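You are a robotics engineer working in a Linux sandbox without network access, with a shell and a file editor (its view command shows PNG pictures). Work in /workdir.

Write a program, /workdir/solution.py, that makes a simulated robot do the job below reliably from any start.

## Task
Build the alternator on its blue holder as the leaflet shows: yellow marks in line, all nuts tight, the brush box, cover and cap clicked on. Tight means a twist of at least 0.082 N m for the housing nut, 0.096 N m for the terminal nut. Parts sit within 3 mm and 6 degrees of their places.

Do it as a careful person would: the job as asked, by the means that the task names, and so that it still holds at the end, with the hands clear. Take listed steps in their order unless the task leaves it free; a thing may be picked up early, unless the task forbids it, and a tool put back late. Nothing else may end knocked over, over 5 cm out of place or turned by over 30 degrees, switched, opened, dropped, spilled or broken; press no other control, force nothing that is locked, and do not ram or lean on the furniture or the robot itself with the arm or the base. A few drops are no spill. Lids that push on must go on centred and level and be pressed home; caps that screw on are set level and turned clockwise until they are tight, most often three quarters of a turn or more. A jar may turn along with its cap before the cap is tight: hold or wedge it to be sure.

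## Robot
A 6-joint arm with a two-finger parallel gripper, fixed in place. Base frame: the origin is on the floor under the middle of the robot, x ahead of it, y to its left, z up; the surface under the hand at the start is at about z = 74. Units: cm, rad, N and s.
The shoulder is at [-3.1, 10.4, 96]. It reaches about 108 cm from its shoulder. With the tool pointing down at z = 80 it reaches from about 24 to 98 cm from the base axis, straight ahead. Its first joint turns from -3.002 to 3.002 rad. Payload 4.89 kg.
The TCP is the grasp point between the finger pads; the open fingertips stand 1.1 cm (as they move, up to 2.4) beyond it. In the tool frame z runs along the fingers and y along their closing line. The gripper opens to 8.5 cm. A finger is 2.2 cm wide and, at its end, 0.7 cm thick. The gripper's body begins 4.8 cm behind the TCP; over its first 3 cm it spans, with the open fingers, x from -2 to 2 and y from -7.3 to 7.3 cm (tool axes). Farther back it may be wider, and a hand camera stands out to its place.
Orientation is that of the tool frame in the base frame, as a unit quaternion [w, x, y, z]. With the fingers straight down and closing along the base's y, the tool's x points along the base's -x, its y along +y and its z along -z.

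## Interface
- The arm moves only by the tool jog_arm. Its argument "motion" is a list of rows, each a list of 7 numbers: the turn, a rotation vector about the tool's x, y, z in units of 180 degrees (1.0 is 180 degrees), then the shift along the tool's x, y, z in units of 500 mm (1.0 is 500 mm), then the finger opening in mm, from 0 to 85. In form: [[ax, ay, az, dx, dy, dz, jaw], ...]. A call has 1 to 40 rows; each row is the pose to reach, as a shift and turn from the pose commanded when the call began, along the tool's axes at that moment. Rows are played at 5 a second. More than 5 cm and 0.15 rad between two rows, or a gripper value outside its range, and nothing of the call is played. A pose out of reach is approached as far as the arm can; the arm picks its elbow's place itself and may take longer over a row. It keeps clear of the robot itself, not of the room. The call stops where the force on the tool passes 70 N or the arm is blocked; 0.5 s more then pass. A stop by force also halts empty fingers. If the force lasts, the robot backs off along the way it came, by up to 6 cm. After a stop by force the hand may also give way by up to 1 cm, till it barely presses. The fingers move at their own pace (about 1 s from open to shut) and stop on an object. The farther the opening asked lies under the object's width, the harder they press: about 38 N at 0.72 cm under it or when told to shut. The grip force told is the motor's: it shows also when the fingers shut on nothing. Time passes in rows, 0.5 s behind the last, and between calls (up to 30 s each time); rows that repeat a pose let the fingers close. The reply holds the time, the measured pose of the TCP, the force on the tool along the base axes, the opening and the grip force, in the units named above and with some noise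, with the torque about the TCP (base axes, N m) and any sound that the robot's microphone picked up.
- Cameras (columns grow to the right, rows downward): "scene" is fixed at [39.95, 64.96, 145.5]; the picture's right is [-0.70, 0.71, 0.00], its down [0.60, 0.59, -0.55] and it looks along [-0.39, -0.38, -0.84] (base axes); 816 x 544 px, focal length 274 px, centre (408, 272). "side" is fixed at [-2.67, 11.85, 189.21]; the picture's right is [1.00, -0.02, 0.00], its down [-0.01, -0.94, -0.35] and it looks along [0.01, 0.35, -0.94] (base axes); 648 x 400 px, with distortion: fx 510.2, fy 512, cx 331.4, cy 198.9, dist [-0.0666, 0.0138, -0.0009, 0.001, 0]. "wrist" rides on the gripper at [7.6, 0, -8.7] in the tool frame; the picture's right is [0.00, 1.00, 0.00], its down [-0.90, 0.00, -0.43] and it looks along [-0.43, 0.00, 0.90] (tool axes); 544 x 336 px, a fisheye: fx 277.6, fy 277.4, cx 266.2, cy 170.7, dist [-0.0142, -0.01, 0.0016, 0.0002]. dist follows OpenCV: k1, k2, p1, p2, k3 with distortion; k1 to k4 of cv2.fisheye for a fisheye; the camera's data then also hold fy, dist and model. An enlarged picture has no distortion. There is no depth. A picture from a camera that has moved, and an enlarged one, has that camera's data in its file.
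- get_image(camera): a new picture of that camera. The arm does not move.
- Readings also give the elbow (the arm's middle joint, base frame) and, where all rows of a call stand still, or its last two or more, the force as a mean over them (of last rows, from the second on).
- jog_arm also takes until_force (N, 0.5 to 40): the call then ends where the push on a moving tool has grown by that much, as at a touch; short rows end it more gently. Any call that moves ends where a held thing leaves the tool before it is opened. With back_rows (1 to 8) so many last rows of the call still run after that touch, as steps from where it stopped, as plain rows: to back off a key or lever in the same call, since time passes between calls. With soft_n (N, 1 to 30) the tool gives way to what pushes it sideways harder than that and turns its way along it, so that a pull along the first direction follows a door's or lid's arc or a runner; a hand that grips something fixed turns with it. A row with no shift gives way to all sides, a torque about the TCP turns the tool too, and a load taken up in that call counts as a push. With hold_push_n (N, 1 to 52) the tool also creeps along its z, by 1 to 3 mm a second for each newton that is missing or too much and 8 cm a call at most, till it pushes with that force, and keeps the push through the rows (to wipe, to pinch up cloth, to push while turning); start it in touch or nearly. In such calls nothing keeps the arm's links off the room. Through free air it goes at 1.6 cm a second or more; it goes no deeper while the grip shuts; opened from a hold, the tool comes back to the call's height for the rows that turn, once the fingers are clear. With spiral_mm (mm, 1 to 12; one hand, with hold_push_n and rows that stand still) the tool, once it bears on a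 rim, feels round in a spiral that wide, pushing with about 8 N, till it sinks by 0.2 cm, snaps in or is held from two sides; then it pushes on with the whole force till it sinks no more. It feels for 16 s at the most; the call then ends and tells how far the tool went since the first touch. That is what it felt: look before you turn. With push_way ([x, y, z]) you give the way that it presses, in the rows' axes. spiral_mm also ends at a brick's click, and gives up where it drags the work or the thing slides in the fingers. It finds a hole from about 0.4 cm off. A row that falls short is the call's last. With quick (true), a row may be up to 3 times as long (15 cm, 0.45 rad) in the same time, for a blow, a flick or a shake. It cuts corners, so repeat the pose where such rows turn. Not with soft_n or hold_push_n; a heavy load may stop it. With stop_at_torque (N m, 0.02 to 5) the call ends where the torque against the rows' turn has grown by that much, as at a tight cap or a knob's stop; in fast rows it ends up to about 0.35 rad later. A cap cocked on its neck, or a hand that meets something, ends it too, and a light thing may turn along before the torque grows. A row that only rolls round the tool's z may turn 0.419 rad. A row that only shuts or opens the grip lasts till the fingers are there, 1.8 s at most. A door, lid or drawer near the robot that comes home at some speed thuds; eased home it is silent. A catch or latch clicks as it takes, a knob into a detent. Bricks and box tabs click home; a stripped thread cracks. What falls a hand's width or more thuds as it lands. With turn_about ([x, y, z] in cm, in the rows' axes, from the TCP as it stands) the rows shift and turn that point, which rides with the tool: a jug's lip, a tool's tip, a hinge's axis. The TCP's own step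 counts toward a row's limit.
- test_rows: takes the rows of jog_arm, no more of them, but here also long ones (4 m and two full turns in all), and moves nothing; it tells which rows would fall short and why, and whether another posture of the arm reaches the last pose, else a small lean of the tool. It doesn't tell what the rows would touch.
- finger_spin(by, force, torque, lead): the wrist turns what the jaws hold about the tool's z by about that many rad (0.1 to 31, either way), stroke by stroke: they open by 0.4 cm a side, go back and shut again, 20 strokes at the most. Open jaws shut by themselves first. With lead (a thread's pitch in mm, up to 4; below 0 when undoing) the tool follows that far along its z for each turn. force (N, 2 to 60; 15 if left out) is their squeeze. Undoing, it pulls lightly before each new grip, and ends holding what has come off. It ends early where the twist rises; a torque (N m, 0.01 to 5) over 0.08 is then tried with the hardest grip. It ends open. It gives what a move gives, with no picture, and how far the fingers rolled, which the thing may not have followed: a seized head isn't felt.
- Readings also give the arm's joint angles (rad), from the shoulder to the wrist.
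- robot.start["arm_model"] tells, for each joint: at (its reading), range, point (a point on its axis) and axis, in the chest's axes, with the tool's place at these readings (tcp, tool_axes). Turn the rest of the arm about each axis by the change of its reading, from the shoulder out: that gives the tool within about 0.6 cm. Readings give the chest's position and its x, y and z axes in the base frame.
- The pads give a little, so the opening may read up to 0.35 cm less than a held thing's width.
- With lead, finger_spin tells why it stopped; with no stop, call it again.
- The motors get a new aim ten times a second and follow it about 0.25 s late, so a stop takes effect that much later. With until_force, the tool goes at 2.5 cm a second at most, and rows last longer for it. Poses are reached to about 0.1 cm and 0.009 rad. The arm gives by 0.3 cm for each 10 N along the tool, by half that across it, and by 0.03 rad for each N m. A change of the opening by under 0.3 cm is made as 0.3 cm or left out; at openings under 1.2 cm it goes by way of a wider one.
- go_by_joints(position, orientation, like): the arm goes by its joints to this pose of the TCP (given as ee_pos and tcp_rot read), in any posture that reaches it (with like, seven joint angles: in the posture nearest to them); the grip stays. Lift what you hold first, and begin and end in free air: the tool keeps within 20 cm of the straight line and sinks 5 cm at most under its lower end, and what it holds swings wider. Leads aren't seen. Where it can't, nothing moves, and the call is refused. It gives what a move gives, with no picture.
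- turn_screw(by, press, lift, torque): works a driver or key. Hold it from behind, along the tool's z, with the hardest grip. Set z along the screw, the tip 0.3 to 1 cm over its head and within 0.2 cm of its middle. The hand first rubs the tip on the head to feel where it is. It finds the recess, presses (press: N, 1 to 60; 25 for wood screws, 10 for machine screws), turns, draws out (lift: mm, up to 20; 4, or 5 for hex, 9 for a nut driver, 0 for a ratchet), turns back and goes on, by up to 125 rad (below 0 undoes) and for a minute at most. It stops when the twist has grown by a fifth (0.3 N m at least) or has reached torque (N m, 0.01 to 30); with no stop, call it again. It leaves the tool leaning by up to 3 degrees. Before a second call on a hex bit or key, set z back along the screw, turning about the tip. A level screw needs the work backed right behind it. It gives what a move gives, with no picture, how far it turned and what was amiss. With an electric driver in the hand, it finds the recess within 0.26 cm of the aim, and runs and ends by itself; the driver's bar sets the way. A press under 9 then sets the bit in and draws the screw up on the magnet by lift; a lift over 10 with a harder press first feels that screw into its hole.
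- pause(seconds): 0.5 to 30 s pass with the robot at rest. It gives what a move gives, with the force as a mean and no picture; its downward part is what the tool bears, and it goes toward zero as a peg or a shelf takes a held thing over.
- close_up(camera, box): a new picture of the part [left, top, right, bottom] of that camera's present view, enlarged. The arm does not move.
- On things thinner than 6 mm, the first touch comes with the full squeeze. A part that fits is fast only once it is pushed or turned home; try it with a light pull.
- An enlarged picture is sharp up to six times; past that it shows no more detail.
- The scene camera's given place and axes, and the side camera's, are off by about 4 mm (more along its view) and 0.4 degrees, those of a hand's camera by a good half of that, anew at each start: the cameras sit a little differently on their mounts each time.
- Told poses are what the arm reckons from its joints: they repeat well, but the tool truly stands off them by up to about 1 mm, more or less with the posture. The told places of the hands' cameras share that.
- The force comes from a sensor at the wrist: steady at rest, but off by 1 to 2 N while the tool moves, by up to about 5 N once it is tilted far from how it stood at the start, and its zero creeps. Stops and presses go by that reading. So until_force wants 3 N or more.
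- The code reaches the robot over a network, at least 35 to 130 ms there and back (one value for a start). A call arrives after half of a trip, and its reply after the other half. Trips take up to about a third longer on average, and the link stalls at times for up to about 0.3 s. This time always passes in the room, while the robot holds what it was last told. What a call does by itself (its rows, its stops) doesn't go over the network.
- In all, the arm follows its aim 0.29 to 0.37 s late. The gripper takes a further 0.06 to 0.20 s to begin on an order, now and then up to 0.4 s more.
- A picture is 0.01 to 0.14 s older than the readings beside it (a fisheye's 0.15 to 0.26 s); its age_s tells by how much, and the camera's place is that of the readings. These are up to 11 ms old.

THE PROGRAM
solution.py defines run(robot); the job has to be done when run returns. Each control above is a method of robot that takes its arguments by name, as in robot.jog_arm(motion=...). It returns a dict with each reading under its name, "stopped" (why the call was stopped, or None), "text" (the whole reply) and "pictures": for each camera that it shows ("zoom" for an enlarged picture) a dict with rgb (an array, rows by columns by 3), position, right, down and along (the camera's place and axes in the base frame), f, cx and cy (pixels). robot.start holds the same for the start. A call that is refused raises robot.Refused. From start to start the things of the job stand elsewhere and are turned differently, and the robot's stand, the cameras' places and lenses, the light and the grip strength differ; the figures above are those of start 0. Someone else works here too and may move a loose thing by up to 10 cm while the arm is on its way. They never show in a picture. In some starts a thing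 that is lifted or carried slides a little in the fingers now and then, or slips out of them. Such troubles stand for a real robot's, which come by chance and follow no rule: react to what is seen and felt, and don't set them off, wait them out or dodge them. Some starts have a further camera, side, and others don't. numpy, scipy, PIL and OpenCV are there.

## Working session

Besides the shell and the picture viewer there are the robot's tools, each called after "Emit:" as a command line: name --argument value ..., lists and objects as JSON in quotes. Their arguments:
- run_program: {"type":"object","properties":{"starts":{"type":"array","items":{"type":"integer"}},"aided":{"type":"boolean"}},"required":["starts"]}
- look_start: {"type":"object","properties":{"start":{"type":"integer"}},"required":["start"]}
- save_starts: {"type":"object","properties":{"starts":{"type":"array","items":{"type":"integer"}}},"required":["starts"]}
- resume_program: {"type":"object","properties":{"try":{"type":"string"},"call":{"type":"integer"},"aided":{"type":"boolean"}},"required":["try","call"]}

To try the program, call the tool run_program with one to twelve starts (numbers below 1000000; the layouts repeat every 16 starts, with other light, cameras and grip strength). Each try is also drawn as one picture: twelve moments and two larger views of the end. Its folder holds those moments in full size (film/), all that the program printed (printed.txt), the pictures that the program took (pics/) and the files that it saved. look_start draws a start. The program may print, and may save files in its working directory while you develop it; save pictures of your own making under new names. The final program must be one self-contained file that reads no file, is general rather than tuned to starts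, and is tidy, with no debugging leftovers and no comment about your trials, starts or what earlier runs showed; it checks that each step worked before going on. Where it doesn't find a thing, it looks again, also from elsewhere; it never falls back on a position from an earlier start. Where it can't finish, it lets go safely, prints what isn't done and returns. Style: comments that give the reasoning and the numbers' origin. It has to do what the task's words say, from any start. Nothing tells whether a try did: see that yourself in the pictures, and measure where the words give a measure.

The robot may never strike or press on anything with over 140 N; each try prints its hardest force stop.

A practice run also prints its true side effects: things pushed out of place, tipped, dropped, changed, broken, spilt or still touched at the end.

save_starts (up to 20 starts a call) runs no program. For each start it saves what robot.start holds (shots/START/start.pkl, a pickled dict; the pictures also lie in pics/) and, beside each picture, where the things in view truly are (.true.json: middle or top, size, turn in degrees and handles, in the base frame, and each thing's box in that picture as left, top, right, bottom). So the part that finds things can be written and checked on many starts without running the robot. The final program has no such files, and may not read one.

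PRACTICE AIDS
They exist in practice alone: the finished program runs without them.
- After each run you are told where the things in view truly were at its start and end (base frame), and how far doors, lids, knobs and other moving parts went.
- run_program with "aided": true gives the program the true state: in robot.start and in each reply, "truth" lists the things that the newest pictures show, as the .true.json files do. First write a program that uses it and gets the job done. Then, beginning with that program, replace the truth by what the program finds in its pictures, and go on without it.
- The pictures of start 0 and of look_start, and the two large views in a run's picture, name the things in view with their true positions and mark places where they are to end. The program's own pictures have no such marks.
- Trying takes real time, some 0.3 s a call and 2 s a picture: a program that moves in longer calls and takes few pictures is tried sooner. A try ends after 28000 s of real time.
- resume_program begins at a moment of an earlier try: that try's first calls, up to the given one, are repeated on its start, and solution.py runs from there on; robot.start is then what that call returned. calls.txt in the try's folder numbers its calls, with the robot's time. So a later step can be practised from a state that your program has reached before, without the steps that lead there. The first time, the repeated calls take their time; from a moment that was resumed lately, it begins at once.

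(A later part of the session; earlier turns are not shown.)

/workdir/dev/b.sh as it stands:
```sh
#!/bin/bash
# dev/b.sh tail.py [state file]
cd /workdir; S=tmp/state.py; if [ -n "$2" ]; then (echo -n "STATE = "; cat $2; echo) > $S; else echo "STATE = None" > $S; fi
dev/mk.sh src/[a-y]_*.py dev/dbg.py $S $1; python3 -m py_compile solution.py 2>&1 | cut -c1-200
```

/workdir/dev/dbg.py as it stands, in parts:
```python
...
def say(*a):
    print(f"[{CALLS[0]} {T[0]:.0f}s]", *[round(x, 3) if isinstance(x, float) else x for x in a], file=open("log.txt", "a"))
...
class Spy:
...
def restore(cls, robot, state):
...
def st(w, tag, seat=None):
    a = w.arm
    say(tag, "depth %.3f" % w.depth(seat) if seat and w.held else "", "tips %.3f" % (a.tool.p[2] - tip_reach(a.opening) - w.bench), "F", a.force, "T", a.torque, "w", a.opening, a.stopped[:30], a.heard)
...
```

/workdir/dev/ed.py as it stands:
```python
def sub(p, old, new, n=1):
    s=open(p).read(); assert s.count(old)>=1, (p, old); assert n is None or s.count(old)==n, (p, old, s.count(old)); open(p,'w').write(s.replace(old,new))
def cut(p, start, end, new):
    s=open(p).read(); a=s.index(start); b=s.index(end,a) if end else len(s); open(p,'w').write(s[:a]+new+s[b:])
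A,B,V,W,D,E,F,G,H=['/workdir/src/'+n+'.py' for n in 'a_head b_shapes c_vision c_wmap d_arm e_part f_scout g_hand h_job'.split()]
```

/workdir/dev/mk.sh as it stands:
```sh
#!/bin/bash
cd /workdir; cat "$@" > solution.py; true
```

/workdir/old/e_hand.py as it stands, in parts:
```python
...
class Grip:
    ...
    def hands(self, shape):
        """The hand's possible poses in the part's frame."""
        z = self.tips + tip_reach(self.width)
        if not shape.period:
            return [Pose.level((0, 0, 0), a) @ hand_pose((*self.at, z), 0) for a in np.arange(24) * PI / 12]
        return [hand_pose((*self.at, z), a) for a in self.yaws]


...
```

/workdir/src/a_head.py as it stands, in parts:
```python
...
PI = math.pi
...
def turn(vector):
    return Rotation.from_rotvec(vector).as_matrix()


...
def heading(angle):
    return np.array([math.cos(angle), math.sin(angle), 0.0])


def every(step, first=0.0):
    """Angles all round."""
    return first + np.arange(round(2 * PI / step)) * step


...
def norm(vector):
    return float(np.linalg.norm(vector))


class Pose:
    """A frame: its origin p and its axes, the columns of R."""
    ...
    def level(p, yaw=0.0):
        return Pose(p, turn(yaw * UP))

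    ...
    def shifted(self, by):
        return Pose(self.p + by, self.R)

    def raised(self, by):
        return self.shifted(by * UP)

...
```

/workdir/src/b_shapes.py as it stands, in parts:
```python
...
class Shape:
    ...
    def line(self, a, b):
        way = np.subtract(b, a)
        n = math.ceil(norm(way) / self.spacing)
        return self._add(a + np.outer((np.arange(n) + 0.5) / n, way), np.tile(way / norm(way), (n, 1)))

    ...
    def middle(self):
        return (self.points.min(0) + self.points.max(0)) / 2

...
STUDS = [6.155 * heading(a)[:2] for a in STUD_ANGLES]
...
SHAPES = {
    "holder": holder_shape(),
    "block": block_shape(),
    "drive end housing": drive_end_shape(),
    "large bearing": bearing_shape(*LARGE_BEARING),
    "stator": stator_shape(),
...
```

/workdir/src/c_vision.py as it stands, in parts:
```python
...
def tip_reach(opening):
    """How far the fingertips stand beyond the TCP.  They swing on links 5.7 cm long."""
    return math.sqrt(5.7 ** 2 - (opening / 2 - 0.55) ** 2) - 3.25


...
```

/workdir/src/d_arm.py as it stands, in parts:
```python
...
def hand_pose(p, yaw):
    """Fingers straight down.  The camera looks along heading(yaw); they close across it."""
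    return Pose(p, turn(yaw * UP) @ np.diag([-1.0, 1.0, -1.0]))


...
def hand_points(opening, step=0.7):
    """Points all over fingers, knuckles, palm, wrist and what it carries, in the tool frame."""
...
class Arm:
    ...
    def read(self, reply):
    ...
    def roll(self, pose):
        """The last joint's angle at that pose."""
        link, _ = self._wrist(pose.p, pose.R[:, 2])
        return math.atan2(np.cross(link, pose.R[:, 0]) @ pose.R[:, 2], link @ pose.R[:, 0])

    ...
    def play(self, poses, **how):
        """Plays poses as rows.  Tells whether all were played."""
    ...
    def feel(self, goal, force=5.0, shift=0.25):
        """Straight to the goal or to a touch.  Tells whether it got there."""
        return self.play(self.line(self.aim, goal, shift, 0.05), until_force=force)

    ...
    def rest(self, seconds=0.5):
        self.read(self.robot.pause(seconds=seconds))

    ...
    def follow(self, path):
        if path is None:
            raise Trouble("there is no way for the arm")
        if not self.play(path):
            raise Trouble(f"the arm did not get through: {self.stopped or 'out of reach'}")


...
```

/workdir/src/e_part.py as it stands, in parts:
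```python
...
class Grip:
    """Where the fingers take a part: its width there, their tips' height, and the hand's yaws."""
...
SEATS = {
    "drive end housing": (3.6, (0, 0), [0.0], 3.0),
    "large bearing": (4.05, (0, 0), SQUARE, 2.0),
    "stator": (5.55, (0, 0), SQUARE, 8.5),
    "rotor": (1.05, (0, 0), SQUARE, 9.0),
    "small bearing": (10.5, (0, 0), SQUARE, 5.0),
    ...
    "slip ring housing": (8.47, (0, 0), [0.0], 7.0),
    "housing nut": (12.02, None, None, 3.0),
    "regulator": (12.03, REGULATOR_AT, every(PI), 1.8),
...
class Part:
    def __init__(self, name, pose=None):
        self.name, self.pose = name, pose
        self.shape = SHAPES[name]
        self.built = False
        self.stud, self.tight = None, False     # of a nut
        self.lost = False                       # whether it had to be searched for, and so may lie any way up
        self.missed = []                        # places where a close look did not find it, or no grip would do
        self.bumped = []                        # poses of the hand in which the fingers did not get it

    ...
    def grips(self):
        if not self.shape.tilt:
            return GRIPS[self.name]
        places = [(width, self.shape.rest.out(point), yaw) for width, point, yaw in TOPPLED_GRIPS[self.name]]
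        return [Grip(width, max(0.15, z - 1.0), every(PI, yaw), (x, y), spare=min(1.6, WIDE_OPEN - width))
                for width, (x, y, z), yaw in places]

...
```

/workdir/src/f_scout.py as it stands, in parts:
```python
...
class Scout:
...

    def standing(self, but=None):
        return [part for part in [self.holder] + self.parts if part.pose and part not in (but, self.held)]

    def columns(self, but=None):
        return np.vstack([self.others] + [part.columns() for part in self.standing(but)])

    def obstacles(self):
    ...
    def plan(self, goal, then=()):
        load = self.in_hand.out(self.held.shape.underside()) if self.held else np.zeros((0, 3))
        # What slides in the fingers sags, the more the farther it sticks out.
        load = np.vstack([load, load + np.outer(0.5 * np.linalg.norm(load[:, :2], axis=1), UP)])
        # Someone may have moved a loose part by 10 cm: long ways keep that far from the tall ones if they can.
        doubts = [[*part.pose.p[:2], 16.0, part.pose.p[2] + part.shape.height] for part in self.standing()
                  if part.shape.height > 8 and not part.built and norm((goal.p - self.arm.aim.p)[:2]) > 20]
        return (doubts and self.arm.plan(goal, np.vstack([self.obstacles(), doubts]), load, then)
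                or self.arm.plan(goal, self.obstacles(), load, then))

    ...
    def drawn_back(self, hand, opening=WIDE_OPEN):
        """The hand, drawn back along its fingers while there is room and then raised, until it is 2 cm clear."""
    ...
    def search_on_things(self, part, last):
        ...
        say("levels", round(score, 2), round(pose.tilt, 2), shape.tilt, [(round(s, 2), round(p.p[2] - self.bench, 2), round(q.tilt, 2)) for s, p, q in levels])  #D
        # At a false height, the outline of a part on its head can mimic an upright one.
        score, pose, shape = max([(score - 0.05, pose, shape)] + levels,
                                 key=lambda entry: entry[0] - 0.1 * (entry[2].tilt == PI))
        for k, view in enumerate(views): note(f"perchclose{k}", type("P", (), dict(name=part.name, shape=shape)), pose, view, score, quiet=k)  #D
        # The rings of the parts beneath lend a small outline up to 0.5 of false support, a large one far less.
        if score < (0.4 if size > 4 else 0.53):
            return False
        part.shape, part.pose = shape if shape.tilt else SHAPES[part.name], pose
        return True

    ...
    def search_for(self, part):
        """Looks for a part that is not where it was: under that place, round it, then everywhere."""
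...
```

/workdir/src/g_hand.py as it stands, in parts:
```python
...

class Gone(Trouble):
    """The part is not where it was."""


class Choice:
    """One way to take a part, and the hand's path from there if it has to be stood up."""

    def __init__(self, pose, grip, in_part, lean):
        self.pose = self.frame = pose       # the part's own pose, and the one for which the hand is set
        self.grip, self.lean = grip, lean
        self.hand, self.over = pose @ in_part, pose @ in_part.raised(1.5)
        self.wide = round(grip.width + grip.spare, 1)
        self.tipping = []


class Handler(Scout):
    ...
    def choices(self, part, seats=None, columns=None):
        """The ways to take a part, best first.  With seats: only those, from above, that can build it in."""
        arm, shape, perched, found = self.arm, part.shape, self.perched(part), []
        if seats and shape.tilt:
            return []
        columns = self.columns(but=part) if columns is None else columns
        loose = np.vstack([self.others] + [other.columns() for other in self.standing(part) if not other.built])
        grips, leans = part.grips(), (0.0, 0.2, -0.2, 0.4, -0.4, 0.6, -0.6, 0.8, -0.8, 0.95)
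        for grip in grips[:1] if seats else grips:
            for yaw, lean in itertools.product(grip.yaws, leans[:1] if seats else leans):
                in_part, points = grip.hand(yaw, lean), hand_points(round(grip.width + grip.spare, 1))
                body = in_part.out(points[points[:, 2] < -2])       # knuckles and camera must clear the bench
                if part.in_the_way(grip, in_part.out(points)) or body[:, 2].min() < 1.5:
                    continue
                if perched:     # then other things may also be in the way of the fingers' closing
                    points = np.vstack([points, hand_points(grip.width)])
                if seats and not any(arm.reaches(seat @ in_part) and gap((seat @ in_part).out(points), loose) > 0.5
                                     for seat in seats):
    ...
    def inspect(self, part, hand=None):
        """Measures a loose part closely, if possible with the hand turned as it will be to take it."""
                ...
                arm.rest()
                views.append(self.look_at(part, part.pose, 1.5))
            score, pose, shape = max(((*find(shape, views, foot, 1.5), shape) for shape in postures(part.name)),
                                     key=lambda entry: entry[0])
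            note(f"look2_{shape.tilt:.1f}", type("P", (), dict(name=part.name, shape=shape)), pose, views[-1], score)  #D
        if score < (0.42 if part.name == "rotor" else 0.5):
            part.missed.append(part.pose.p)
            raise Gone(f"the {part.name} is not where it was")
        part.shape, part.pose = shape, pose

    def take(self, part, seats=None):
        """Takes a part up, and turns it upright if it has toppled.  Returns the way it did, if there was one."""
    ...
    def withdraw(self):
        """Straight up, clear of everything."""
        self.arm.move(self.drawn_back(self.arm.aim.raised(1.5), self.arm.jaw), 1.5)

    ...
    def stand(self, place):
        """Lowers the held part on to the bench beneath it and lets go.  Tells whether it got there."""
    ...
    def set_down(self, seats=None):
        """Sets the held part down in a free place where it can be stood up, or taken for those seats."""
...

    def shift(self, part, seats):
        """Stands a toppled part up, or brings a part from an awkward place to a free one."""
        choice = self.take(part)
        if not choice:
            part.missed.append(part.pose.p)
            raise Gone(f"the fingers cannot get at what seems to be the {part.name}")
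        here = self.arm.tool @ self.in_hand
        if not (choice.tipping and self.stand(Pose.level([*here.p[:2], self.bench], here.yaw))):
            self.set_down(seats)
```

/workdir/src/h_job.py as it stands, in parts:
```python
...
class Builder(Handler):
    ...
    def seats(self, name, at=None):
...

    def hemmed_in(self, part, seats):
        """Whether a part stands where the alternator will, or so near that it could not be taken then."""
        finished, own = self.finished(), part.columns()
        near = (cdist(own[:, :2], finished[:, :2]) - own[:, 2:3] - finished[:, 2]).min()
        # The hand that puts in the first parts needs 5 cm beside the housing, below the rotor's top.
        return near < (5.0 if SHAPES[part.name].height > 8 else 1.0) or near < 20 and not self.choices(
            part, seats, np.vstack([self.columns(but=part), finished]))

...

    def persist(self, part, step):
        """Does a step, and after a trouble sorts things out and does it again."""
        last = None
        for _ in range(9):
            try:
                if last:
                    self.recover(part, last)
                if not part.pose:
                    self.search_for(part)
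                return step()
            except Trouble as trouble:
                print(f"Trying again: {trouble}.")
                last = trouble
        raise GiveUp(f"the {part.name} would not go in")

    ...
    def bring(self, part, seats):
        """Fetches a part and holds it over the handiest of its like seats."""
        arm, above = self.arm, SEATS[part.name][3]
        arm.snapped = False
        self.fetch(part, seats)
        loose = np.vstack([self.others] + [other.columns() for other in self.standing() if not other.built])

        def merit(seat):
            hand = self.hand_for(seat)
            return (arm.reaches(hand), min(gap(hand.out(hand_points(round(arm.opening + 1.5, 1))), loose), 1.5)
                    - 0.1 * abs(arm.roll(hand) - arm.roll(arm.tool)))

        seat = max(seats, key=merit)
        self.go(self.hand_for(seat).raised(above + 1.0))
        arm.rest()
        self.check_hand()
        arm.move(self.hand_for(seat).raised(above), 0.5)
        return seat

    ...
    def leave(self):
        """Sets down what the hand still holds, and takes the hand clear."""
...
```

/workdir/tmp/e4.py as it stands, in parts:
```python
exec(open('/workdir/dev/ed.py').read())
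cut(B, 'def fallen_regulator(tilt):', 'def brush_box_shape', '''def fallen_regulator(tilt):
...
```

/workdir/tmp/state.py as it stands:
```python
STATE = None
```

```bash
cd /workdir && cp -r src old/src_1815_before && python3 - <<'EOF'
exec(open('dev/ed.py').read())
cut(G,'    def shift(self, part, seats):',None,'''    def rake(self, part):
        """Drags a small part into the open with the shut fingers on its top.  Tells whether there was a way."""
        arm, columns, own = self.arm, self.columns(but=part), part.columns()
        walls, top = columns[columns[:, 3] > part.pose.p[2] + 0.3], own[own[:, 3] > own[:, 3].max() - 0.1]
        way = max((RAKE * heading(a) for a in every(PI / 12)), key=lambda way: sum(
            (cdist(own[:, :2] + share * way[:2], walls[:, :2]) - walls[:, 2]).min() for share in (0.2, 0.5, 1.0)))
        way = self.force_way(way)  #D
        options = []
        # A touch ahead of its middle may tip the part over, but leaves the hand more room.
        for ahead, yaw, lean in itertools.product((0.0, 0.5), every(PI / 12), LEANS):
            at = top[:, :2].mean(0) + ahead * top[:, 2].max() * way[:2] / RAKE
            hand = Grip(0.0, top[:, 3].max(), at=at).hand(yaw, lean)
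            room = min(self.room(pose, hand_points(0.0), columns) for pose in (hand, hand.shifted(way)))
            if room > 0.1 and self.force_lean(lean):
                options.append((min(room, 0.6) - abs(lean) - ahead - 0.05 * abs(arm.roll(hand) - arm.roll(arm.tool)), hand))
        arm.jaw = 0.0
        for _, hand in sorted(options, key=lambda option: -option[0])[:8]:
            path = self.plan(self.drawn_back(hand.raised(1.0), 0.0), then=[hand, hand.shifted(way)])
            if path:
                arm.follow(path)
                arm.rest()
                zero = arm.force[2]
                if arm.feel(hand.raised(1.0), 6.0, 0.5):
                    arm.feel(hand.raised(-0.5), 3.0, 0.15)
                    st(self, "rake touch"); say("   off", arm.tool.p - hand.p, "zero", zero, "way", way, "lean", math.acos(min(1, -hand.R[2, 2])))  #D
                    arm.play(arm.line(arm.aim, arm.aim.shifted(way), 0.3), until_force=15.0,
                             hold_push_n=float(max(1.0, 4.0 + zero)), push_way=(-arm.aim.R[2]).tolist())
                    st(self, "raked"); say("   off", arm.tool.p - hand.p, arm.stopped)  #D
                    part.pose = part.pose.shifted((arm.tool.p - hand.p) * [1, 1, 0])
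                self.withdraw()
                return True
        return False

    def force_way(self, way): return way  #D
    def force_lean(self, lean): return True

    def shift(self, part, seats):
        """Stands a toppled part up, or brings a part from an awkward place to a free one."""
        choice = self.take(part)
        if not choice:
            part.missed.append(part.pose.p)
            raise Gone(f"the fingers cannot get at what seems to be the {part.name}")
        here = self.arm.tool @ self.in_hand
        if not (choice.tipping and self.stand(Pose.level([*here.p[:2], self.bench], here.yaw))):
            self.set_down(seats)

''')
sub(G,'''class Gone(Trouble):''','''LEANS = (0.0, 0.2, -0.2, 0.4, -0.4, 0.6, -0.6, 0.8, -0.8, 0.95)
RAKE = 3.5      # so far from a wall, the fingers fit round a part


class Gone(Trouble):''')
sub(G,'''        grips, leans = part.grips(), (0.0, 0.2, -0.2, 0.4, -0.4, 0.6, -0.6, 0.8, -0.8, 0.95)
''','''        grips = part.grips()
''')
sub(G,'leans[:1] if seats else leans','LEANS[:1] if seats else LEANS')
EOF
cat > dev/r11.py <<'EOF'
TRUE = {"stator": "wound stator", "rotor": "small rotor", "sleeve": "bearing sleeve", "rectifier": "small rectifier", "regulator": "blue regulator", "bush": "terminal bush", "cover": "end cover", "cap": "terminal cap"}
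class Raker(Builder):
    lean = 0.0
    def force_lean(self, lean): return abs(lean) == self.lean
def run(robot):
    robot = Spy(robot)
    w = restore(Raker, robot, STATE)
    for name, lean in (("cap", 0.0), ("housing nut", 0.0), ("sleeve", 0.6), ("terminal nut", 0.6), ("bush", 0.4), ("regulator", 0.8), ("cap", 0.8), ("brush box", 0.4), ("small bearing", 0.0)):
        part = w.part(name); w.lean = lean
        try:
            w.inspect(part); p0 = part.pose.p
            ok = w.rake(part); part.lost = True
            w.inspect(part)
            say("RESULT", name, lean, ok, part.pose.p - p0, part.shape.tilt)
        except Trouble as t:
            say("RESULT", name, lean, t)
            try: w.search_for(part); say("   found", part.pose.p - p0, part.shape.tilt)
            except GiveUp as t: say(t)
    w.leave()
EOF
dev/b.sh dev/r11.py runs/047_start83/state_0044_survey.txt
```

```text
(no output)
```

Emit:
resume_program --try "047_start83" --call 44

```text
start 83: the program ran to its end; ended at 366 s after 186 calls; force stops 0; side effects: none; picture: runs/049_start83/film.png
truly, at the start (base frame, cm): drive end housing middle [41.0, 7.2, 78.9], turned -125.0 degrees; large bearing middle [58.8, 15.8, 74.5], turned 174.0 degrees; wound stator middle [42.8, 42.3, 76.2], turned 11.0 degrees; small rotor middle [69.2, 11.8, 81.2], turned -123.0 degrees; small bearing middle [73.4, -32.1, 74.4], turned 82.0 degrees; bearing sleeve middle [71.3, 2.2, 74.5], turned 101.0 degrees; slip ring housing middle [59.5, 34.9, 79.0], turned 64.0 degrees; small rectifier middle [67.5, -24.1, 75.0], turned -11.0 degrees; blue regulator middle [53.5, -35.2, 75.0], turned -155.0 degrees; terminal bush middle [54.5, -26.8, 75.2], turned -178.0 degrees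; housing nut middle [35.1, -35.4, 74.5], turned -178.0 degrees; housing nut middle [71.3, -5.0, 74.5], turned 150.0 degrees; housing nut middle [63.7, -15.7, 74.5], turned -74.0 degrees; housing nut middle [43.2, -31.9, 74.5], turned 28.0 degrees; brush box middle [60.8, -35.2, 75.0], turned 156.0 degrees; end cover middle [75.3, -44.2, 76.3], turned -15.0 degrees
truly, at the end (base frame, cm): drive end housing middle [41.0, 7.2, 78.9], turned -125.0 degrees; large bearing middle [58.8, 15.8, 74.5], turned 174.0 degrees; wound stator middle [42.8, 42.3, 76.2], turned 11.0 degrees; small rotor middle [69.2, 11.8, 81.2], turned -123.0 degrees; small bearing middle [76.8, -32.1, 74.4], turned 82.0 degrees; bearing sleeve middle [73.1, -0.9, 74.5], turned 98.0 degrees; slip ring housing middle [59.5, 34.9, 79.0], turned 64.0 degrees; small rectifier middle [67.5, -24.1, 75.0], turned -11.0 degrees; blue regulator middle [51.1, -37.5, 75.0], turned -155.0 degrees; terminal bush middle [54.5, -26.8, 75.2], turned -177.0 degrees; housing nut middle [35.1, -35.4, 74.5], turned -178.0 degrees; housing nut middle [71.3, -5.0, 74.5], turned 150.0 degrees; housing nut middle [63.7, -15.7, 74.5], turned -74.0 degrees; housing nut middle [43.3, -33.5, 74.6], turned 3.0 degrees; brush box middle [62.8, -37.3, 75.0], turned 156.0 degrees; end cover middle [75.3, -44.2, 76.3], turned -15.0 degrees
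```

```bash
cd /workdir; grep -v "look" runs/049_start83/log.txt | cut -c1-220; cat runs/049_start83/printed.txt
```

```text
[53 105s] rake touch  tips 1.420 F [-0.4  1.2 -0.1] T [-0.18 -0.06  0.03] w 0.0 stopped in row 9: the force on 
[53 105s]    off [ 0.017 -0.036  0.027] zero -0.05 way [-0.  -3.5  0. ] lean 0.0
[54 108s] raked  tips 1.410 F [-0.8  2.   3.8] T [-0.03 -0.04  0.01] w 0.0  
[54 108s]    off [ 0.077 -3.456  0.017] 
[63 116s] RESULT cap 0.0 True [ 0.01  -3.028 -0.071] 0.0
[72 129s] rake touch  tips 1.040 F [0.1 0.4 0.9] T [-0.05  0.    0.02] w 0.0 stopped in row 9: the force on 
[72 129s]    off [ 0.004  0.016 -0.049] zero -0.24 way [-0.  -3.5  0. ] lean 0.0
[73 132s] raked  tips 0.690 F [0.1 0.7 0.2] T [-0.09  0.02  0.01] w 0.0  
[73 132s]    off [ 0.054 -3.444 -0.399] 
[82 140s] RESULT housing nut 0.0 True [ 0.076 -1.626 -0.013] 1.571
[90 158s] rake touch  tips 0.510 F [-0.3  3.4 -2.1] T [-0.24 -0.07 -0.08] w 0.0  
[90 158s]    off [ 0.026 -0.017 -0.509] zero -1.49 way [ 1.75  -3.031  0.   ] lean 0.6
[91 162s] raked  tips 0.300 F [0.2 4.2 2.4] T [-0.23  0.09  0.  ] w 0.0  
[91 162s]    off [ 1.746 -3.067 -0.719] 
[99 170s] RESULT sleeve 0.6 True [ 1.787 -3.065  0.016] 0.0
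[108 185s] rake touch  tips 1.020 F [-1.5 -2.7  1. ] T [ 0.31 -0.19  0.08] w 0.0 stopped in row 10: the force o 
[108 185s]    off [0.024 0.021 0.007] zero 0.5 way [-0.906  3.381  0.   ] lean 0.6
[109 188s] raked  tips 0.140 F [-1.2 -2.3  0.9] T [ 0.3  -0.2   0.06] w 0.0  
[109 188s]    off [-0.856  3.411 -0.873] 
[118 197s] RESULT terminal nut 0.6 the terminal nut is not where it was
[122 204s] search terminal nut 0.0 (array([ 45.175, -25.923,  74.056]), 0.2586609969656594)
[122 204s]    found [-0.057  0.042 -0.006] 0.0
[131 221s] rake touch  tips 2.500 F [-1.  -1.1  1.2] T [ 0.16 -0.16  0.07] w 0.0 stopped in row 9: the force on 
[131 221s]    off [ 0.021 -0.065 -0.061] zero -0.26 way [0.  3.5 0. ] lean 0.4
[132 224s] raked  tips 1.460 F [-1.  -1.5  0.8] T [ 0.22 -0.17  0.04] w 0.0  
[132 224s]    off [ 0.071  3.465 -1.101] 
[140 232s] RESULT bush 0.4 the bush is not where it was
[144 240s] search bush 0.0 (array([ 54.446, -26.787,  74.058]), -3.553319266141687e-14)
[144 240s]    found [-0.025 -0.013  0.003] 0.0
[153 258s] rake touch  tips 1.920 F [-1.2 -3.1  2.1] T [ 0.42 -0.2   0.06] w 0.0 stopped in row 8: the force on 
[153 258s]    off [-0.01   0.049  0.136] zero -0.07 way [-2.475 -2.475  0.   ] lean 0.8
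[154 261s] raked  tips 1.920 F [-0.3 -1.1  5.3] T [ 0.23 -0.19  0.11] w 0.0  
[154 261s]    off [-2.41  -2.411  0.136] 
[162 271s] RESULT regulator 0.8 True [-2.366 -2.343 -0.014] 0.0
[175 289s] rake touch  tips 1.450 F [ 0.2  4.1 -0.1] T [-0.39 -0.04 -0.27] w 0.0 stopped in row 8: the force on 
[175 289s]    off [ 0.038 -0.036  0.122] zero -1.51 way [-3.031 -1.75   0.   ] lean 0.8
[176 292s] raked  tips 0.850 F [ 1.1  4.3 -0.3] T [-0.4   0.07 -0.22] w 0.0  
[176 292s]    off [-3.062 -1.796 -0.478] 
[185 303s] RESULT cap 0.8 the cap is not where it was
[197 315s] search cap 0.0 (array([ 38.83 , -12.728,  74.059]), -1.302375040419216e-14)
[197 315s]    found [ 0.423 -0.008  0.149] 0.0
[206 332s] rake touch  tips 2.100 F [-0.3 -1.8  1. ] T [ 0.24 -0.09  0.02] w 0.0 stopped in row 9: the force on 
[206 332s]    off [-0.036 -0.034 -0.04 ] zero 0.24 way [ 2.475 -2.475  0.   ] lean 0.4
[207 335s] raked  tips 2.110 F [-0.9  0.   4.1] T [ 0.18 -0.03  0.01] w 0.0  
[207 335s]    off [ 2.464 -2.444 -0.03 ] 
[215 343s] RESULT brush box 0.4 True [ 1.988 -2.094 -0.04 ] 0.0
[222 354s] rake touch  tips 0.720 F [-0.6  0.   0.8] T [-0.01 -0.09  0.03] w 0.0 stopped in row 10: the force o 
[222 354s]    off [ 0.014 -0.039 -0.001] zero -0.05 way [3.5 0.  0. ] lean 0.0
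[223 358s] raked  tips 0.710 F [-2.5 -0.1  4.4] T [ 0.01 -0.07  0.01] w 0.0  
[223 358s]    off [ 3.484 -0.079 -0.011] 
[227 363s] RESULT small bearing 0.0 True [ 3.347  0.006 -0.001] 0.0
```

```bash
cd /workdir && python3 - <<'EOF'
exec(open('dev/ed.py').read())
cut(G,'    def rake(self, part):',None,'''    def shift(self, part, seats):
        """Stands a toppled part up, or brings a part from an awkward place to a free one."""
        choice = self.take(part)
        if not choice:
            raise Stuck(f"the fingers cannot get at what seems to be the {part.name}")
        here = self.arm.tool @ self.in_hand
        if not (choice.tipping and self.stand(Pose.level([*here.p[:2], self.bench], here.yaw))):
            self.set_down(seats)

    def rakes(self, part):
        """The shift that brings a part farthest into the open, and the hands that can give it, best first."""
        arm, columns, own, found = self.arm, self.columns(but=part), part.columns(), []
        walls, top = columns[columns[:, 3] > part.pose.p[2] + 0.3], own[own[:, 3] > own[:, 3].max() - 0.1]
        way = max(map(heading, every(PI / 12)), key=lambda way: sum(
            (cdist(own[:, :2] + far * way[:2], walls[:, :2]) - walls[:, 2]).min() for far in (0.5, 1.5, RAKE)))
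        # A touch ahead of its middle may tip the part over, but leaves the hand more room.
        for ahead, yaw, lean in itertools.product((0.0, 0.5), every(PI / 12), LEANS):
            at = top[:, :2].mean(0) + ahead * top[:, 2].max() * way[:2]
            # A leaning finger touches with its corner, 1.1 cm from its middle.
            hand = (hand_pose([*at, top[:, 3].max()], yaw) @ Pose(R=turn([0, lean, 0]))
                    @ Pose((1.1 * np.sign(lean), 0, -tip_reach(0))))
            room = min(self.room(pose, hand_points(0.0), columns) for pose in (hand, hand.shifted(RAKE * way)))
            if room > 0.1:
                found.append((min(room, 0.6) - abs(lean) - ahead - 0.05 * abs(arm.roll(hand)), hand))
        return RAKE * way, [hand for _, hand in sorted(found, key=lambda entry: -entry[0])]

    def rake(self, part):
        """Drags a small part into the open, with the shut fingers on its top.  Tells whether there was a way."""
        arm, (way, hands) = self.arm, self.rakes(part)
        arm.jaw = 0.0
        for hand in hands[:8]:
            path = self.plan(self.drawn_back(hand.raised(1.0), 0.0), then=[hand, hand.shifted(way)])
            if path:
                arm.follow(path)
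                arm.rest()
                push = max(1.0, 4.0 + arm.force[2])     # a leaning hand reads some force even in free air
                if arm.feel(hand.raised(1.0), 6.0, 0.5):
                    arm.feel(hand.raised(-0.5), 3.0, 0.15)
                    st(self, "rake touch"); say("   off", arm.tool.p - hand.p, "push", push, "way", way, "lean", math.acos(min(1, -hand.R[2, 2])))  #D
                    arm.play([arm.aim] * 6 + arm.line(arm.aim, arm.aim.shifted(way), 0.3), until_force=15.0,
                             hold_push_n=float(push), push_way=(-arm.aim.R[2]).tolist())
                    st(self, "raked"); say("   off", arm.tool.p - hand.p, arm.stopped)  #D
                    part.pose = part.pose.shifted((arm.tool.p - hand.p) * [1, 1, 0])
                self.withdraw()
                return True
        return False

''')
sub(G,'''class Choice:''','''class Stuck(Gone):
    """There is no room for the fingers round the part."""


class Choice:''')
sub(G,'''        part.shape, part.pose = shape, pose

    def take''','''        part.shape, part.pose, part.score = shape, pose, score

    def take''')
sub(F,'''        part.shape, part.pose = shape if shape.tilt else SHAPES[part.name], pose
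''','''        part.shape, part.pose, part.score = shape if shape.tilt else SHAPES[part.name], pose, score
''')
sub(E,'''        self.missed = []  ''','''        self.score = 0.0                        # how well its outline fitted at the last close look
        self.missed = []  ''')
sub(E,'"housing nut": (12.02, None, None, 3.0)','"housing nut": (12.02, STUDS[0], None, 3.0)')
sub(F,'''    def standing(self, but=None):
        return [part for part in [self.holder] + self.parts if part.pose and part not in (but, self.held)]

    def columns(self, but=None):
        return np.vstack([self.others] + [part.columns() for part in self.standing(but)])
''','''    def standing(self, *but):
        return [part for part in [self.holder] + self.parts if part.pose and part not in (*but, self.held)]

    def loose(self, *but):
        return [part for part in self.standing(*but) if not part.built]

    def columns(self, *but):
        """All that stands on the bench, but for those parts."""
        return np.vstack([self.others] + [part.columns() for part in self.standing(*but)])
''')
import re
for p in (F,G,H):
    s=open(p).read(); s=re.sub(r'self\.columns\(but=(\w+)\)',r'self.columns(\1)',s); open(p,'w').write(s)
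sub(F,'''for part in self.standing()
                  if part.shape.height > 8 and not part.built and norm(''','''for part in self.loose()
                  if part.shape.height > 8 and norm(''')
sub(G,'[other.columns() for other in self.standing(part) if not other.built]','[other.columns() for other in self.loose(part)]')
sub(H,'[other.columns() for other in self.standing() if not other.built]','[other.columns() for other in self.loose()]')
cut(H,'    def hemmed_in(','    def persist(','''    def hemmed_in(self, part):
        """Whether a part stands where the alternator will, or so near that it could not be taken then."""
        finished, own, turn_of = self.finished(), part.columns(), list(SEATS).index
        near = (cdist(own[:, :2], finished[:, :2]) - own[:, 2:3] - finished[:, 2]).min()
        gone = [other for other in self.loose() if turn_of(other.name) < turn_of(part.name)]
        # The hand that puts in the first parts needs 5 cm beside the housing, below the rotor's top.
        return near < (5.0 if SHAPES[part.name].height > 8 else 1.0) or near < 20 and not self.choices(
            part, self.seats(part.name), np.vstack([self.columns(part, *gone), finished]))

    def make_room(self):
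        """Moves the parts aside that are hemmed in.  One that has toppled is first stood up."""
        for name in list(SEATS)[1:]:
            for part in 2 * [part for part in self.loose() if part.name == name]:
                if self.hemmed_in(part):
                    say("make room", name)  #D
                    self.move_aside(part)

    def move_aside(self, part):
        self.persist(part, functools.partial(self.shift, part, self.seats(part.name)))

    def free(self, part):
        """Makes room for the fingers round a part.  Tells whether the part itself has stayed where it was."""
        for other in sorted(self.loose(part), key=lambda other: norm(other.pose.p - part.pose.p))[:3]:
            if self.choices(part, columns=self.columns(part, other)) and self.choices(other):
                say("neighbour", part.name, other.name)  #D
                self.move_aside(other)
                return True
        # What fits worse may be some other thing, which must not be dragged about.
        if not (part.shape.size < 3 and part.score > 0.6 and self.rake(part)):
            part.missed.append(part.pose.p)
        return False

''')
sub(H,'''            self.withdraw()
            if isinstance(trouble, Gone) or''','''            self.withdraw()
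            if isinstance(trouble, Stuck) and self.free(part):
                return
            if isinstance(trouble, Gone) or''')
EOF
grep -n "but" src/*.py | grep -v "#\|\"\"\"" | cut -c1-170
cat > dev/r11.py <<'EOF'
def run(robot):
    robot = Spy(robot)
    w = restore(Builder, robot, STATE)
    real = w.others
    for name, a, r in (("cap", 0.0, 6.6), ("housing nut", 1.0, 6.3), ("terminal nut", 2.0, 6.6), ("bush", 3.0, 7.0), ("terminal nut", 4.0, 7.5), ("housing nut", 5.0, 8), ("cap", 2.0, 8.0), ("bush", 5.0, 9.0)):
        part = w.part(name); w.others = real
        try:
            w.inspect(part); p0 = part.pose.p
            w.others = np.vstack([real, [*(p0 + r * heading(a))[:2], 5.4, w.bench + 10]])
            ok = w.rake(part); part.lost = True; w.others = real
            w.inspect(part)
            say("RESULT", name, ok, part.pose.p - p0, part.shape.tilt)
        except Trouble as t:
            say("RESULT", name, t); w.others = real
            try: w.search_for(part); say("   found", part.pose.p - p0, part.shape.tilt)
            except GiveUp as t: say(t)
    w.leave()
EOF
dev/b.sh dev/r11.py runs/047_start83/state_0044_survey.txt
```

```text
src/f_scout.py:24:    def standing(self, *but):
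src/f_scout.py:25:        return [part for part in [self.holder] + self.parts if part.pose and part not in (*but, self.held)]
src/f_scout.py:27:    def loose(self, *but):
src/f_scout.py:28:        return [part for part in self.standing(*but) if not part.built]
src/f_scout.py:30:    def columns(self, *but):
src/f_scout.py:32:        return np.vstack([self.others] + [part.columns() for part in self.standing(*but)])
src/f_scout.py:117:    def taken(self, but=None):
src/f_scout.py:122:                            for part in self.standing(but)])
src/f_scout.py:212:        taken, views = np.vstack([self.taken(but=part)] + [[*p[:2], 1.5] for p in part.refuted()]), []
```

Emit:
resume_program --try "047_start83" --call 44

```text
start 83: the program ran to its end; ended at 328 s after 158 calls; force stops 0; side effects: none; picture: runs/050_start83/film.png
truly, at the start (base frame, cm): drive end housing middle [41.0, 7.2, 78.9], turned -125.0 degrees; large bearing middle [58.8, 15.8, 74.5], turned 174.0 degrees; wound stator middle [42.8, 42.3, 76.2], turned 11.0 degrees; small rotor middle [69.2, 11.8, 81.2], turned -123.0 degrees; small bearing middle [73.4, -32.1, 74.4], turned 82.0 degrees; bearing sleeve middle [71.3, 2.2, 74.5], turned 101.0 degrees; slip ring housing middle [59.5, 34.9, 79.0], turned 64.0 degrees; small rectifier middle [67.5, -24.1, 75.0], turned -11.0 degrees; blue regulator middle [53.5, -35.2, 75.0], turned -155.0 degrees; terminal bush middle [54.5, -26.8, 75.2], turned -178.0 degrees; housing nut middle [35.1, -35.4, 74.5], turned -178.0 degrees; housing nut middle [71.3, -5.0, 74.5], turned 150.0 degrees; housing nut middle [63.7, -15.7, 74.5], turned -74.0 degrees; housing nut middle [43.2, -31.9, 74.5], turned 28.0 degrees;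 brush box middle [60.8, -35.2, 75.0], turned 156.0 degrees; end cover middle [75.3, -44.2, 76.3], turned -15.0 degrees
truly, at the end (base frame, cm): drive end housing middle [41.0, 7.2, 78.9], turned -125.0 degrees; large bearing middle [58.8, 15.8, 74.5], turned 174.0 degrees; wound stator middle [42.8, 42.3, 76.2], turned 11.0 degrees; small rotor middle [69.2, 11.8, 81.2], turned -123.0 degrees; small bearing middle [73.4, -32.1, 74.4], turned 82.0 degrees; bearing sleeve middle [71.3, 2.2, 74.5], turned 101.0 degrees; slip ring housing middle [59.5, 34.9, 79.0], turned 64.0 degrees; small rectifier middle [67.5, -24.1, 75.0], turned -11.0 degrees; blue regulator middle [53.5, -35.2, 75.0], turned -155.0 degrees; terminal bush middle [56.8, -24.3, 75.2], turned -178.0 degrees; housing nut middle [35.1, -35.4, 74.5], turned -178.0 degrees; housing nut middle [71.3, -5.0, 74.5], turned 150.0 degrees; housing nut middle [63.7, -15.7, 74.5], turned -74.0 degrees; housing nut middle [42.4, -28.6, 74.5], turned 29.0 degrees; brush box middle [60.8, -35.2, 75.0], turned 156.0 degrees; end cover middle [75.3, -44.2, 76.3], turned -15.0 degrees
```

```bash
cd /workdir; grep -v "look" runs/050_start83/log.txt | cut -c1-220; cat runs/050_start83/printed.txt
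```

```text
[53 107s] rake touch  tips 1.320 F [ 1.4  4.6 -0.5] T [-0.24  0.01 -0.13] w 0.0 stopped in row 9: the force on 
[53 107s]    off [0.041 0.007 0.034] push 2.68 way [-3.5  0.   0. ] lean 0.95
[54 112s] raked  tips 1.300 F [2.9 4.5 2.1] T [-0.16 -0.05 -0.13] w 0.0  
[54 112s]    off [-3.459 -0.033  0.014] 
[63 122s] RESULT cap True [-3.502 -0.004 -0.075] 0.0
[75 132s] RESULT housing nut False [ 0.005  0.003 -0.117] 0.0
[84 149s] rake touch  tips 0.710 F [-0.3  0.5 -0.8] T [-0.06  0.22  0.06] w 0.0 stopped in row 9: the force on 
[84 149s]    off [-0.002  0.016  0.011] push 1.49 way [ 2.475 -2.475  0.   ] lean 0.95
[85 153s] raked  tips 0.690 F [-0.7  2.3  1.8] T [-0.08  0.3   0.09] w 0.0  
[85 153s]    off [ 2.548 -2.434 -0.009] 
[94 164s] RESULT terminal nut True [ 2.511 -2.363 -0.061] 0.0
[102 179s] rake touch  tips 2.140 F [ 1.4  5.4 -2.8] T [-0.07  0.22  0.32] w 0.0 stopped in row 9: the force on 
[102 179s]    off [-0.028 -0.054 -0.059] push 1.29 way [ 3.381 -0.906  0.   ] lean 0.95
[103 183s] raked  tips 2.150 F [-0.5  5.3  2.9] T [0.05 0.32 0.32] w 0.0  
[103 183s]    off [ 3.282 -0.944 -0.049] 
[111 194s] RESULT bush True [ 3.336 -0.914 -0.028] 0.0
[124 212s] rake touch  tips 0.850 F [-1.  -1.7  2.3] T [ 0.24 -0.1   0.17] w 0.0 stopped in row 8: the force on 
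[124 212s]    off [-0.055  0.002  0.117] push 4.88 way [2.475 2.475 0.   ] lean 0.8
[125 216s] raked  tips 0.860 F [-2.7 -3.2  3.1] T [ 0.16 -0.21  0.25] w 0.0  
[125 216s]    off [2.505 2.462 0.127] 
[134 226s] RESULT terminal nut True [2.282 2.265 0.091] 0.0
[147 244s] rake touch  tips 1.280 F [-0.6 -0.8  1.6] T [ 0.12 -0.07  0.06] w 0.0 stopped in row 10: the force o 
[147 244s]    off [ 0.005 -0.036  0.071] push 5.13 way [-0.906  3.381  0.   ] lean 0.4
[148 248s] raked  tips 1.220 F [-0.9 -3.   5.9] T [ 0.1  -0.23  0.1 ] w 0.0  
[148 248s]    off [-0.915  3.324  0.011] 
[157 258s] RESULT housing nut True [-0.812  3.265  0.02 ] 0.0
[170 279s] rake touch  tips 1.400 F [-0.3 -0.2  0.3] T [ 0.02 -0.07  0.02] w 0.0 stopped in row 9: the force on 
[170 279s]    off [ 0.023 -0.027  0.052] push 4.51 way [ 1.75  -3.031  0.   ] lean 0.0
[171 284s] raked  tips 1.400 F [-1.7  2.7  6.3] T [-0.06 -0.04  0.01] w 0.0  
[171 284s]    off [ 1.713 -3.027  0.052] 
[180 293s] RESULT cap True [ 1.653 -2.914  0.007] 0.0
[191 312s] rake touch  tips 2.280 F [-0.7  0.1  0. ] T [-0.03 -0.11  0.03] w 0.0 stopped in row 10: the force o 
[191 312s]    off [ 0.025 -0.036  0.008] push 4.22 way [-0.906  3.381  0.   ] lean 0.0
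[192 316s] raked  tips 2.280 F [-0.3 -1.1  5.3] T [-0.08 -0.06  0.  ] w 0.0  
[192 316s]    off [-0.885  3.284  0.008] 
[199 325s] RESULT bush True [-0.938  3.378 -0.037] 0.0
```

```bash
cd /workdir && sed -n '/DROP housing nut/,/DROP regulator/p' runs/046_start75/log.txt | grep -v "levels\|stroke" | cut -c1-230 | head -50; for r in runs/04[4-7]_*; do grep -H "TRUE" $r/log.txt 2>/dev/null; done | python3 -c "
import sys,re,math
for l in sys.stdin:
    for m in re.finditer(r'\(\[([-\d.]+), ([-\d.]+), ([-\d.]+)\], (\w+)\)', l):
        x,y,z=map(float,m.groups()[:3])
        if z<3.5 and abs(x)<12.5 and abs(y)<8.5: print(l[:45], x,y,z,m.group(4), round(math.hypot(x,y),1))
"; grep -n "def drive_end_shape" -A16 src/b_shapes.py
```

```text
[351 600s] DROP housing nut row 22 of 24 at [ 4.411  4.479 16.014]
[354 602s] TRUE [([3.7, -18.6, 0.5], 0), ([9.1, 12.2, 0.5], 90)]
[363 619s] perch0 housing nut [61.767 -7.498 87.76 ] 0.339 tilt 0.058 sup 0.65 
[369 645s] perchclose0 housing nut [61.729 -7.645 87.521] 0.541 tilt 0.000 sup 0.64 
[378 659s] perch0 housing nut [61.997 -9.989 75.855] -1.248 tilt 0.289 sup 0.57 
[384 699s] perchclose0 housing nut [ 62.404 -10.004  75.851] -0.421 tilt 0.000 sup 0.27 
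[388 702s] search housing nut 1.571 (array([ 74.03 , -16.582,  74.145]), -0.8701018654056963)
[392 707s] look housing nut [ 74.12  -16.633  74.114] -0.898 tilt 0.000 sup 0.89 
[395 710s] look2_1.6 housing nut [ 74.125 -16.631  74.152] -0.898 tilt 0.000 sup 0.88 
[398 714s] look housing nut [ 74.141 -16.618  74.113] -0.899 tilt 0.000 sup 0.85 
[401 716s] look2_1.6 housing nut [ 74.135 -16.625  74.113] -0.896 tilt 0.000 sup 0.85 
[407 723s] search housing nut 1.571 (array([ 74.021, -16.764,  74.145]), 2.2652409915123926)
[410 728s] look housing nut [ 74.157 -16.609  74.116] -0.897 tilt 0.000 sup 0.89 
[413 731s] look2_1.6 housing nut [ 74.15  -16.615  74.105] -0.894 tilt 0.000 sup 0.89 
[416 734s] look housing nut [ 74.119 -16.628  74.112] -0.895 tilt 0.000 sup 0.90 
[419 737s] look2_1.6 housing nut [ 74.128 -16.624  74.162] -0.898 tilt 0.000 sup 0.87 
[425 744s] search housing nut 1.571 (array([55.57 , -8.954, 74.072]), 0.7426564219373969)
[429 751s] look housing nut [55.954 -8.16  74.096] 0.128 tilt 0.000 sup 0.43 
[433 754s] look2_1.6 housing nut [55.97  -9.421 74.123] 1.714 tilt 0.000 sup 0.23 
[444 768s] perch0 housing nut [56.525 -8.868 76.754] -0.012 tilt 0.337 sup 0.52 
[452 790s] perchclose0 housing nut [56.114 -8.984 76.614] -3.129 tilt 0.000 sup 0.33 
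[460 799s] search housing nut 1.571 (array([68.078, -8.499, 74.121]), -1.2433534268905266)
[463 807s] look housing nut [66.722 -7.532 74.103] -2.917 tilt 0.000 sup 0.47 
[466 810s] look2_1.6 housing nut [66.852 -9.835 74.11 ] 0.006 tilt 0.000 sup 0.33 
[475 823s] perch0 housing nut [ 66.708 -11.323  75.065] 0.716 tilt 0.077 sup 0.55 
[481 846s] perchclose0 housing nut [ 66.843 -11.345  75.453] -0.567 tilt 0.000 sup 0.30 
[484 853s] search housing nut 1.571 (array([54.735, -8.981, 74.07 ]), 0.9014932249493959)
[488 860s] look housing nut [55.785 -9.975 74.097] -0.013 tilt 0.000 sup 0.22 
[492 863s] look2_1.6 housing nut [55.786 -9.087 74.103] 0.004 tilt 0.000 sup 0.19 
[503 877s] perch0 housing nut [56.992 -8.61  77.225] 3.13 tilt 0.096 sup 0.57 
[511 899s] perchclose0 housing nut [57.117 -8.966 77.45 ] -3.09 tilt 0.000 sup 0.31 
[515 906s] search housing nut 1.571 (array([68.17 , -8.961, 74.123]), 2.4313654463906023)
[518 913s] look housing nut [ 66.829 -10.199  74.099] 0.009 tilt 0.000 sup 0.32 
[521 916s] look2_1.6 housing nut [66.608 -7.723 74.095] 3.13 tilt 0.000 sup 0.36 
[530 930s] perch0 housing nut [ 66.628 -10.95   75.209] 0.892 tilt 0.150 sup 0.49 
[536 952s] perchclose0 housing nut [ 66.995 -10.584  75.607] 2.799 tilt 0.000 sup 0.33 
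[539 959s] search housing nut 1.571 (array([ 69.403, -10.888,  74.125]), 1.916385926833155)
[542 967s] look housing nut [ 68.373 -12.441  74.097] -3.113 tilt 0.000 sup 0.18 
[545 970s] look2_1.6 housing nut [ 68.372 -12.652  74.111] 3.124 tilt 0.000 sup 0.14 
[545 970s] FAILED housing nut the housing nut would not go in
[553 981s] look regulator [ 53.525 -19.755  74.114] 1.243 tilt 0.000 sup 0.94 
[557 987s] gripped regulator 1.39 [ 0.07 -0.06  1.23] [ 0.045  0.035 -0.012] lean 0.0
[558 987s] grip regulator [ 53.593 -19.83   74.076] 1.245 tilt 0.002 sup 0.79 d=[ 0.049 -0.089  0.038] r=[ 0.     0.002 -0.001]
[562 992s] DROP regulator row 0 of 12 at [12.341 -8.325  3.496]
runs/046_start79/log.txt:[370 670s] TRUE [([1 10.4 7.3 0.4 0 12.7
runs/047_start81/log.txt:[480 888s] TRUE [([1 12.4 2.2 0.5 0 12.6
runs/047_start83/log.txt:[420 679s] TRUE [([3 5.8 1.3 1.2 180 5.9
runs/047_start85/log.txt:[134 226s] TRUE [([3 3.1 -7.6 0.4 0 8.2
runs/047_start85/log.txt:[332 573s] TRUE [([- -4.8 4.6 1.2 0 6.6
162:def drive_end_shape():
163-    s = Shape(0.3)
164-    s.ring(5.41, 3.39).ring(5.175, 3.39).solid(5.41, 0.3, 3.39, bore=4.7)
165-    s.ring(2.25, 1.67).ring(1.91, 1.67).ring(0.97, 0.31).solid(2.25, 0, 1.67, bore=1.85)
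166-    for x, hole, end in ((7.2, 0.496, 1.12), (-6.8, 0.33, 0.96)):
167-        s.ring(hole, 1.59, (x, 0)).ring(end, 1.59, (x, 0), 0 if x > 0 else PI, 2.2)
168-        s.column(end, 1.6, (x, 0)).column(1.7, 1.6, (0.8 * x, 0))
169-    for at in STUDS:
170-        s.wall(0.28, 4.0, 9.4, at).ring(0.19, 9.83, at).solid(0.28, 2, 9.7, at).column(0.8, 3.4, at)
171-    return s
172-
173-
174-def slip_ring_end_shape():
175-    s = Shape(0.22)
176-    s.ring(1.456, 4.62).ring(0.85, 4.62).solid(1.456, 0, 4.62, bore=0.85).column(5.41, 3.55)
177-    for a, span in ((0, 0.8), (PI / 2, 1.0), (PI, 0.8), (-PI / 2, 1.25)):
178-        s.ring(5.39, 3.55, middle=a + (0.06 * math.cos(a)), span=span)
```

```bash
cd /workdir && sed -n '/^\[41[0-9] .*DROP housing nut/,/DROP regulator/p' runs/047_start83/log.txt | grep -v "levels\|stroke" | cut -c1-200 | head -24; grep calibrated runs/047_start83/log.txt; sed -n '/DROP brush box/,/DROP cover/p' runs/047_start81/log.txt | grep -v "levels\|stroke" | cut -c1-200 | head -16;  grep calibrated runs/047_start81/log.txt
```

```text
[417 676s] DROP housing nut row 6 of 11 at [ 7.798  3.672 15.62 ]
[420 679s] TRUE [([32.9, -26.7, 0.4], 0), ([15.2, -10.1, 0.4], 0), ([5.8, 1.3, 1.2], 180), ([29.4, -18.6, 0.4], 0)]
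[429 695s] perch0 housing nut [ 66.073 -10.62   74.049] -0.007 tilt 0.133 sup 0.74 
[435 707s] perchclose0 housing nut [ 65.998 -10.522  73.835] 0.001 tilt 0.147 sup 0.48 
[438 711s] search housing nut 1.571 (array([55.26 , -1.003, 74.055]), -2.642933231486157)
[442 718s] look housing nut [56.729 -0.156 74.055] 3.139 tilt 0.000 sup 0.42 
[446 721s] look2_1.6 housing nut [56.729 -0.044 74.052] 3.139 tilt 0.000 sup 0.30 
[457 735s] perch0 housing nut [57.525  5.737 74.892] -0.022 tilt 0.254 sup 0.56 
[465 757s] perchclose0 housing nut [57.53  5.75 75.09] -0.054 tilt 0.000 sup 0.45 
[469 763s] search housing nut 1.571 (array([69.673, -2.192, 74.056]), 2.561889309225036)
[472 770s] look housing nut [68.711 -0.73  74.059] -3.135 tilt 0.000 sup 0.28 
[475 773s] look2_1.6 housing nut [68.773 -3.328 74.072] 0.16 tilt 0.000 sup 0.20 
[484 787s] perch0 housing nut [77.37   1.434 74.847] -3.126 tilt 0.259 sup 0.50 
[490 808s] perchclose0 housing nut [77.514  1.432 75.087] 0.901 tilt 0.000 sup 0.45 
[493 816s] search housing nut 1.571 (array([68.804, -6.165, 74.056]), 1.8933927444407377)
[496 823s] look housing nut [68.203 -7.778 74.058] -3.058 tilt 0.000 sup 0.25 
[499 826s] look2_1.6 housing nut [68.228 -6.991 74.053] -3.127 tilt 0.000 sup 0.17 
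[508 840s] perch0 housing nut [ 65.964 -10.677  74.82 ] 0.859 tilt 0.192 sup 0.64 
[514 861s] perchclose0 housing nut [ 65.938 -10.667  74.805] 0.845 tilt 0.000 sup 0.49 
[517 868s] search housing nut 1.571 (array([69.049, -4.698, 74.056]), 2.2470307657856643)
[520 876s] look housing nut [68.219 -5.833 74.055] -3.062 tilt 0.000 sup 0.24 
[523 878s] look2_1.6 housing nut [68.982 -3.629 74.056] 0.093 tilt 0.000 sup 0.22 
[532 892s] perch0 housing nut [ 65.938 -10.687  74.824] -0.144 tilt 0.235 sup 0.61 
[538 913s] perchclose0 housing nut [ 65.992 -10.714  74.538] -0.001 tilt 0.000 sup 0.46 
[43 73s] calibrated [0.919, 0.795] [61.737 -2.467 74.056] -1.57 [ 0.142  0.07  -0.158] [-0.001  0.004 -0.004]
[801 1391s] DROP brush box row 25 of 27 at [-0.089  0.095 18.795]
[804 1394s] TRUE [([-0.9, -2.4, 13.0], 90)]
[813 1409s] perch0 brush box [46.635 44.912 85.634] 0.471 tilt 0.128 sup 0.66 
[819 1450s] perchclose0 brush box [46.455 45.051 85.878] -2.741 tilt 0.000 sup 0.74 
[828 1468s] perch0 brush box [46.422 45.166 86.069] -2.706 tilt 0.152 sup 0.73 
[834 1508s] perchclose0 brush box [46.491 45.027 85.831] -2.73 tilt 0.000 sup 0.77 
[843 1526s] perch0 brush box [41.199 47.284 76.897] 0.788 tilt 0.217 sup 0.53 
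[849 1567s] perchclose0 brush box [40.892 47.339 76.735] 0.786 tilt 0.000 sup 0.39 
[852 1576s] search brush box 0.0 None
[855 1582s] search brush box 0.0 None
[878 1608s] search brush box 0.0 None
[897 1632s] search brush box 0.0 None
[903 1650s] perch0 brush box [46.896 44.13  85.108] 0.419 tilt 0.257 sup 0.61 
[909 1690s] perchclose0 brush box [46.468 45.046 85.885] -2.742 tilt 0.000 sup 0.71 
[918 1708s] perch0 brush box [46.714 44.706 84.861] 0.4 tilt 0.091 sup 0.58 
[924 1748s] perchclose0 brush box [46.471 44.985 85.685] -2.729 tilt 0.000 sup 0.74 
[36 68s] calibrated [0.89, 0.782] [49.041 45.493 74.066] -0.774 [ 0.491 -0.331 -0.611] [-0.005 -0.004 -0.011]
```

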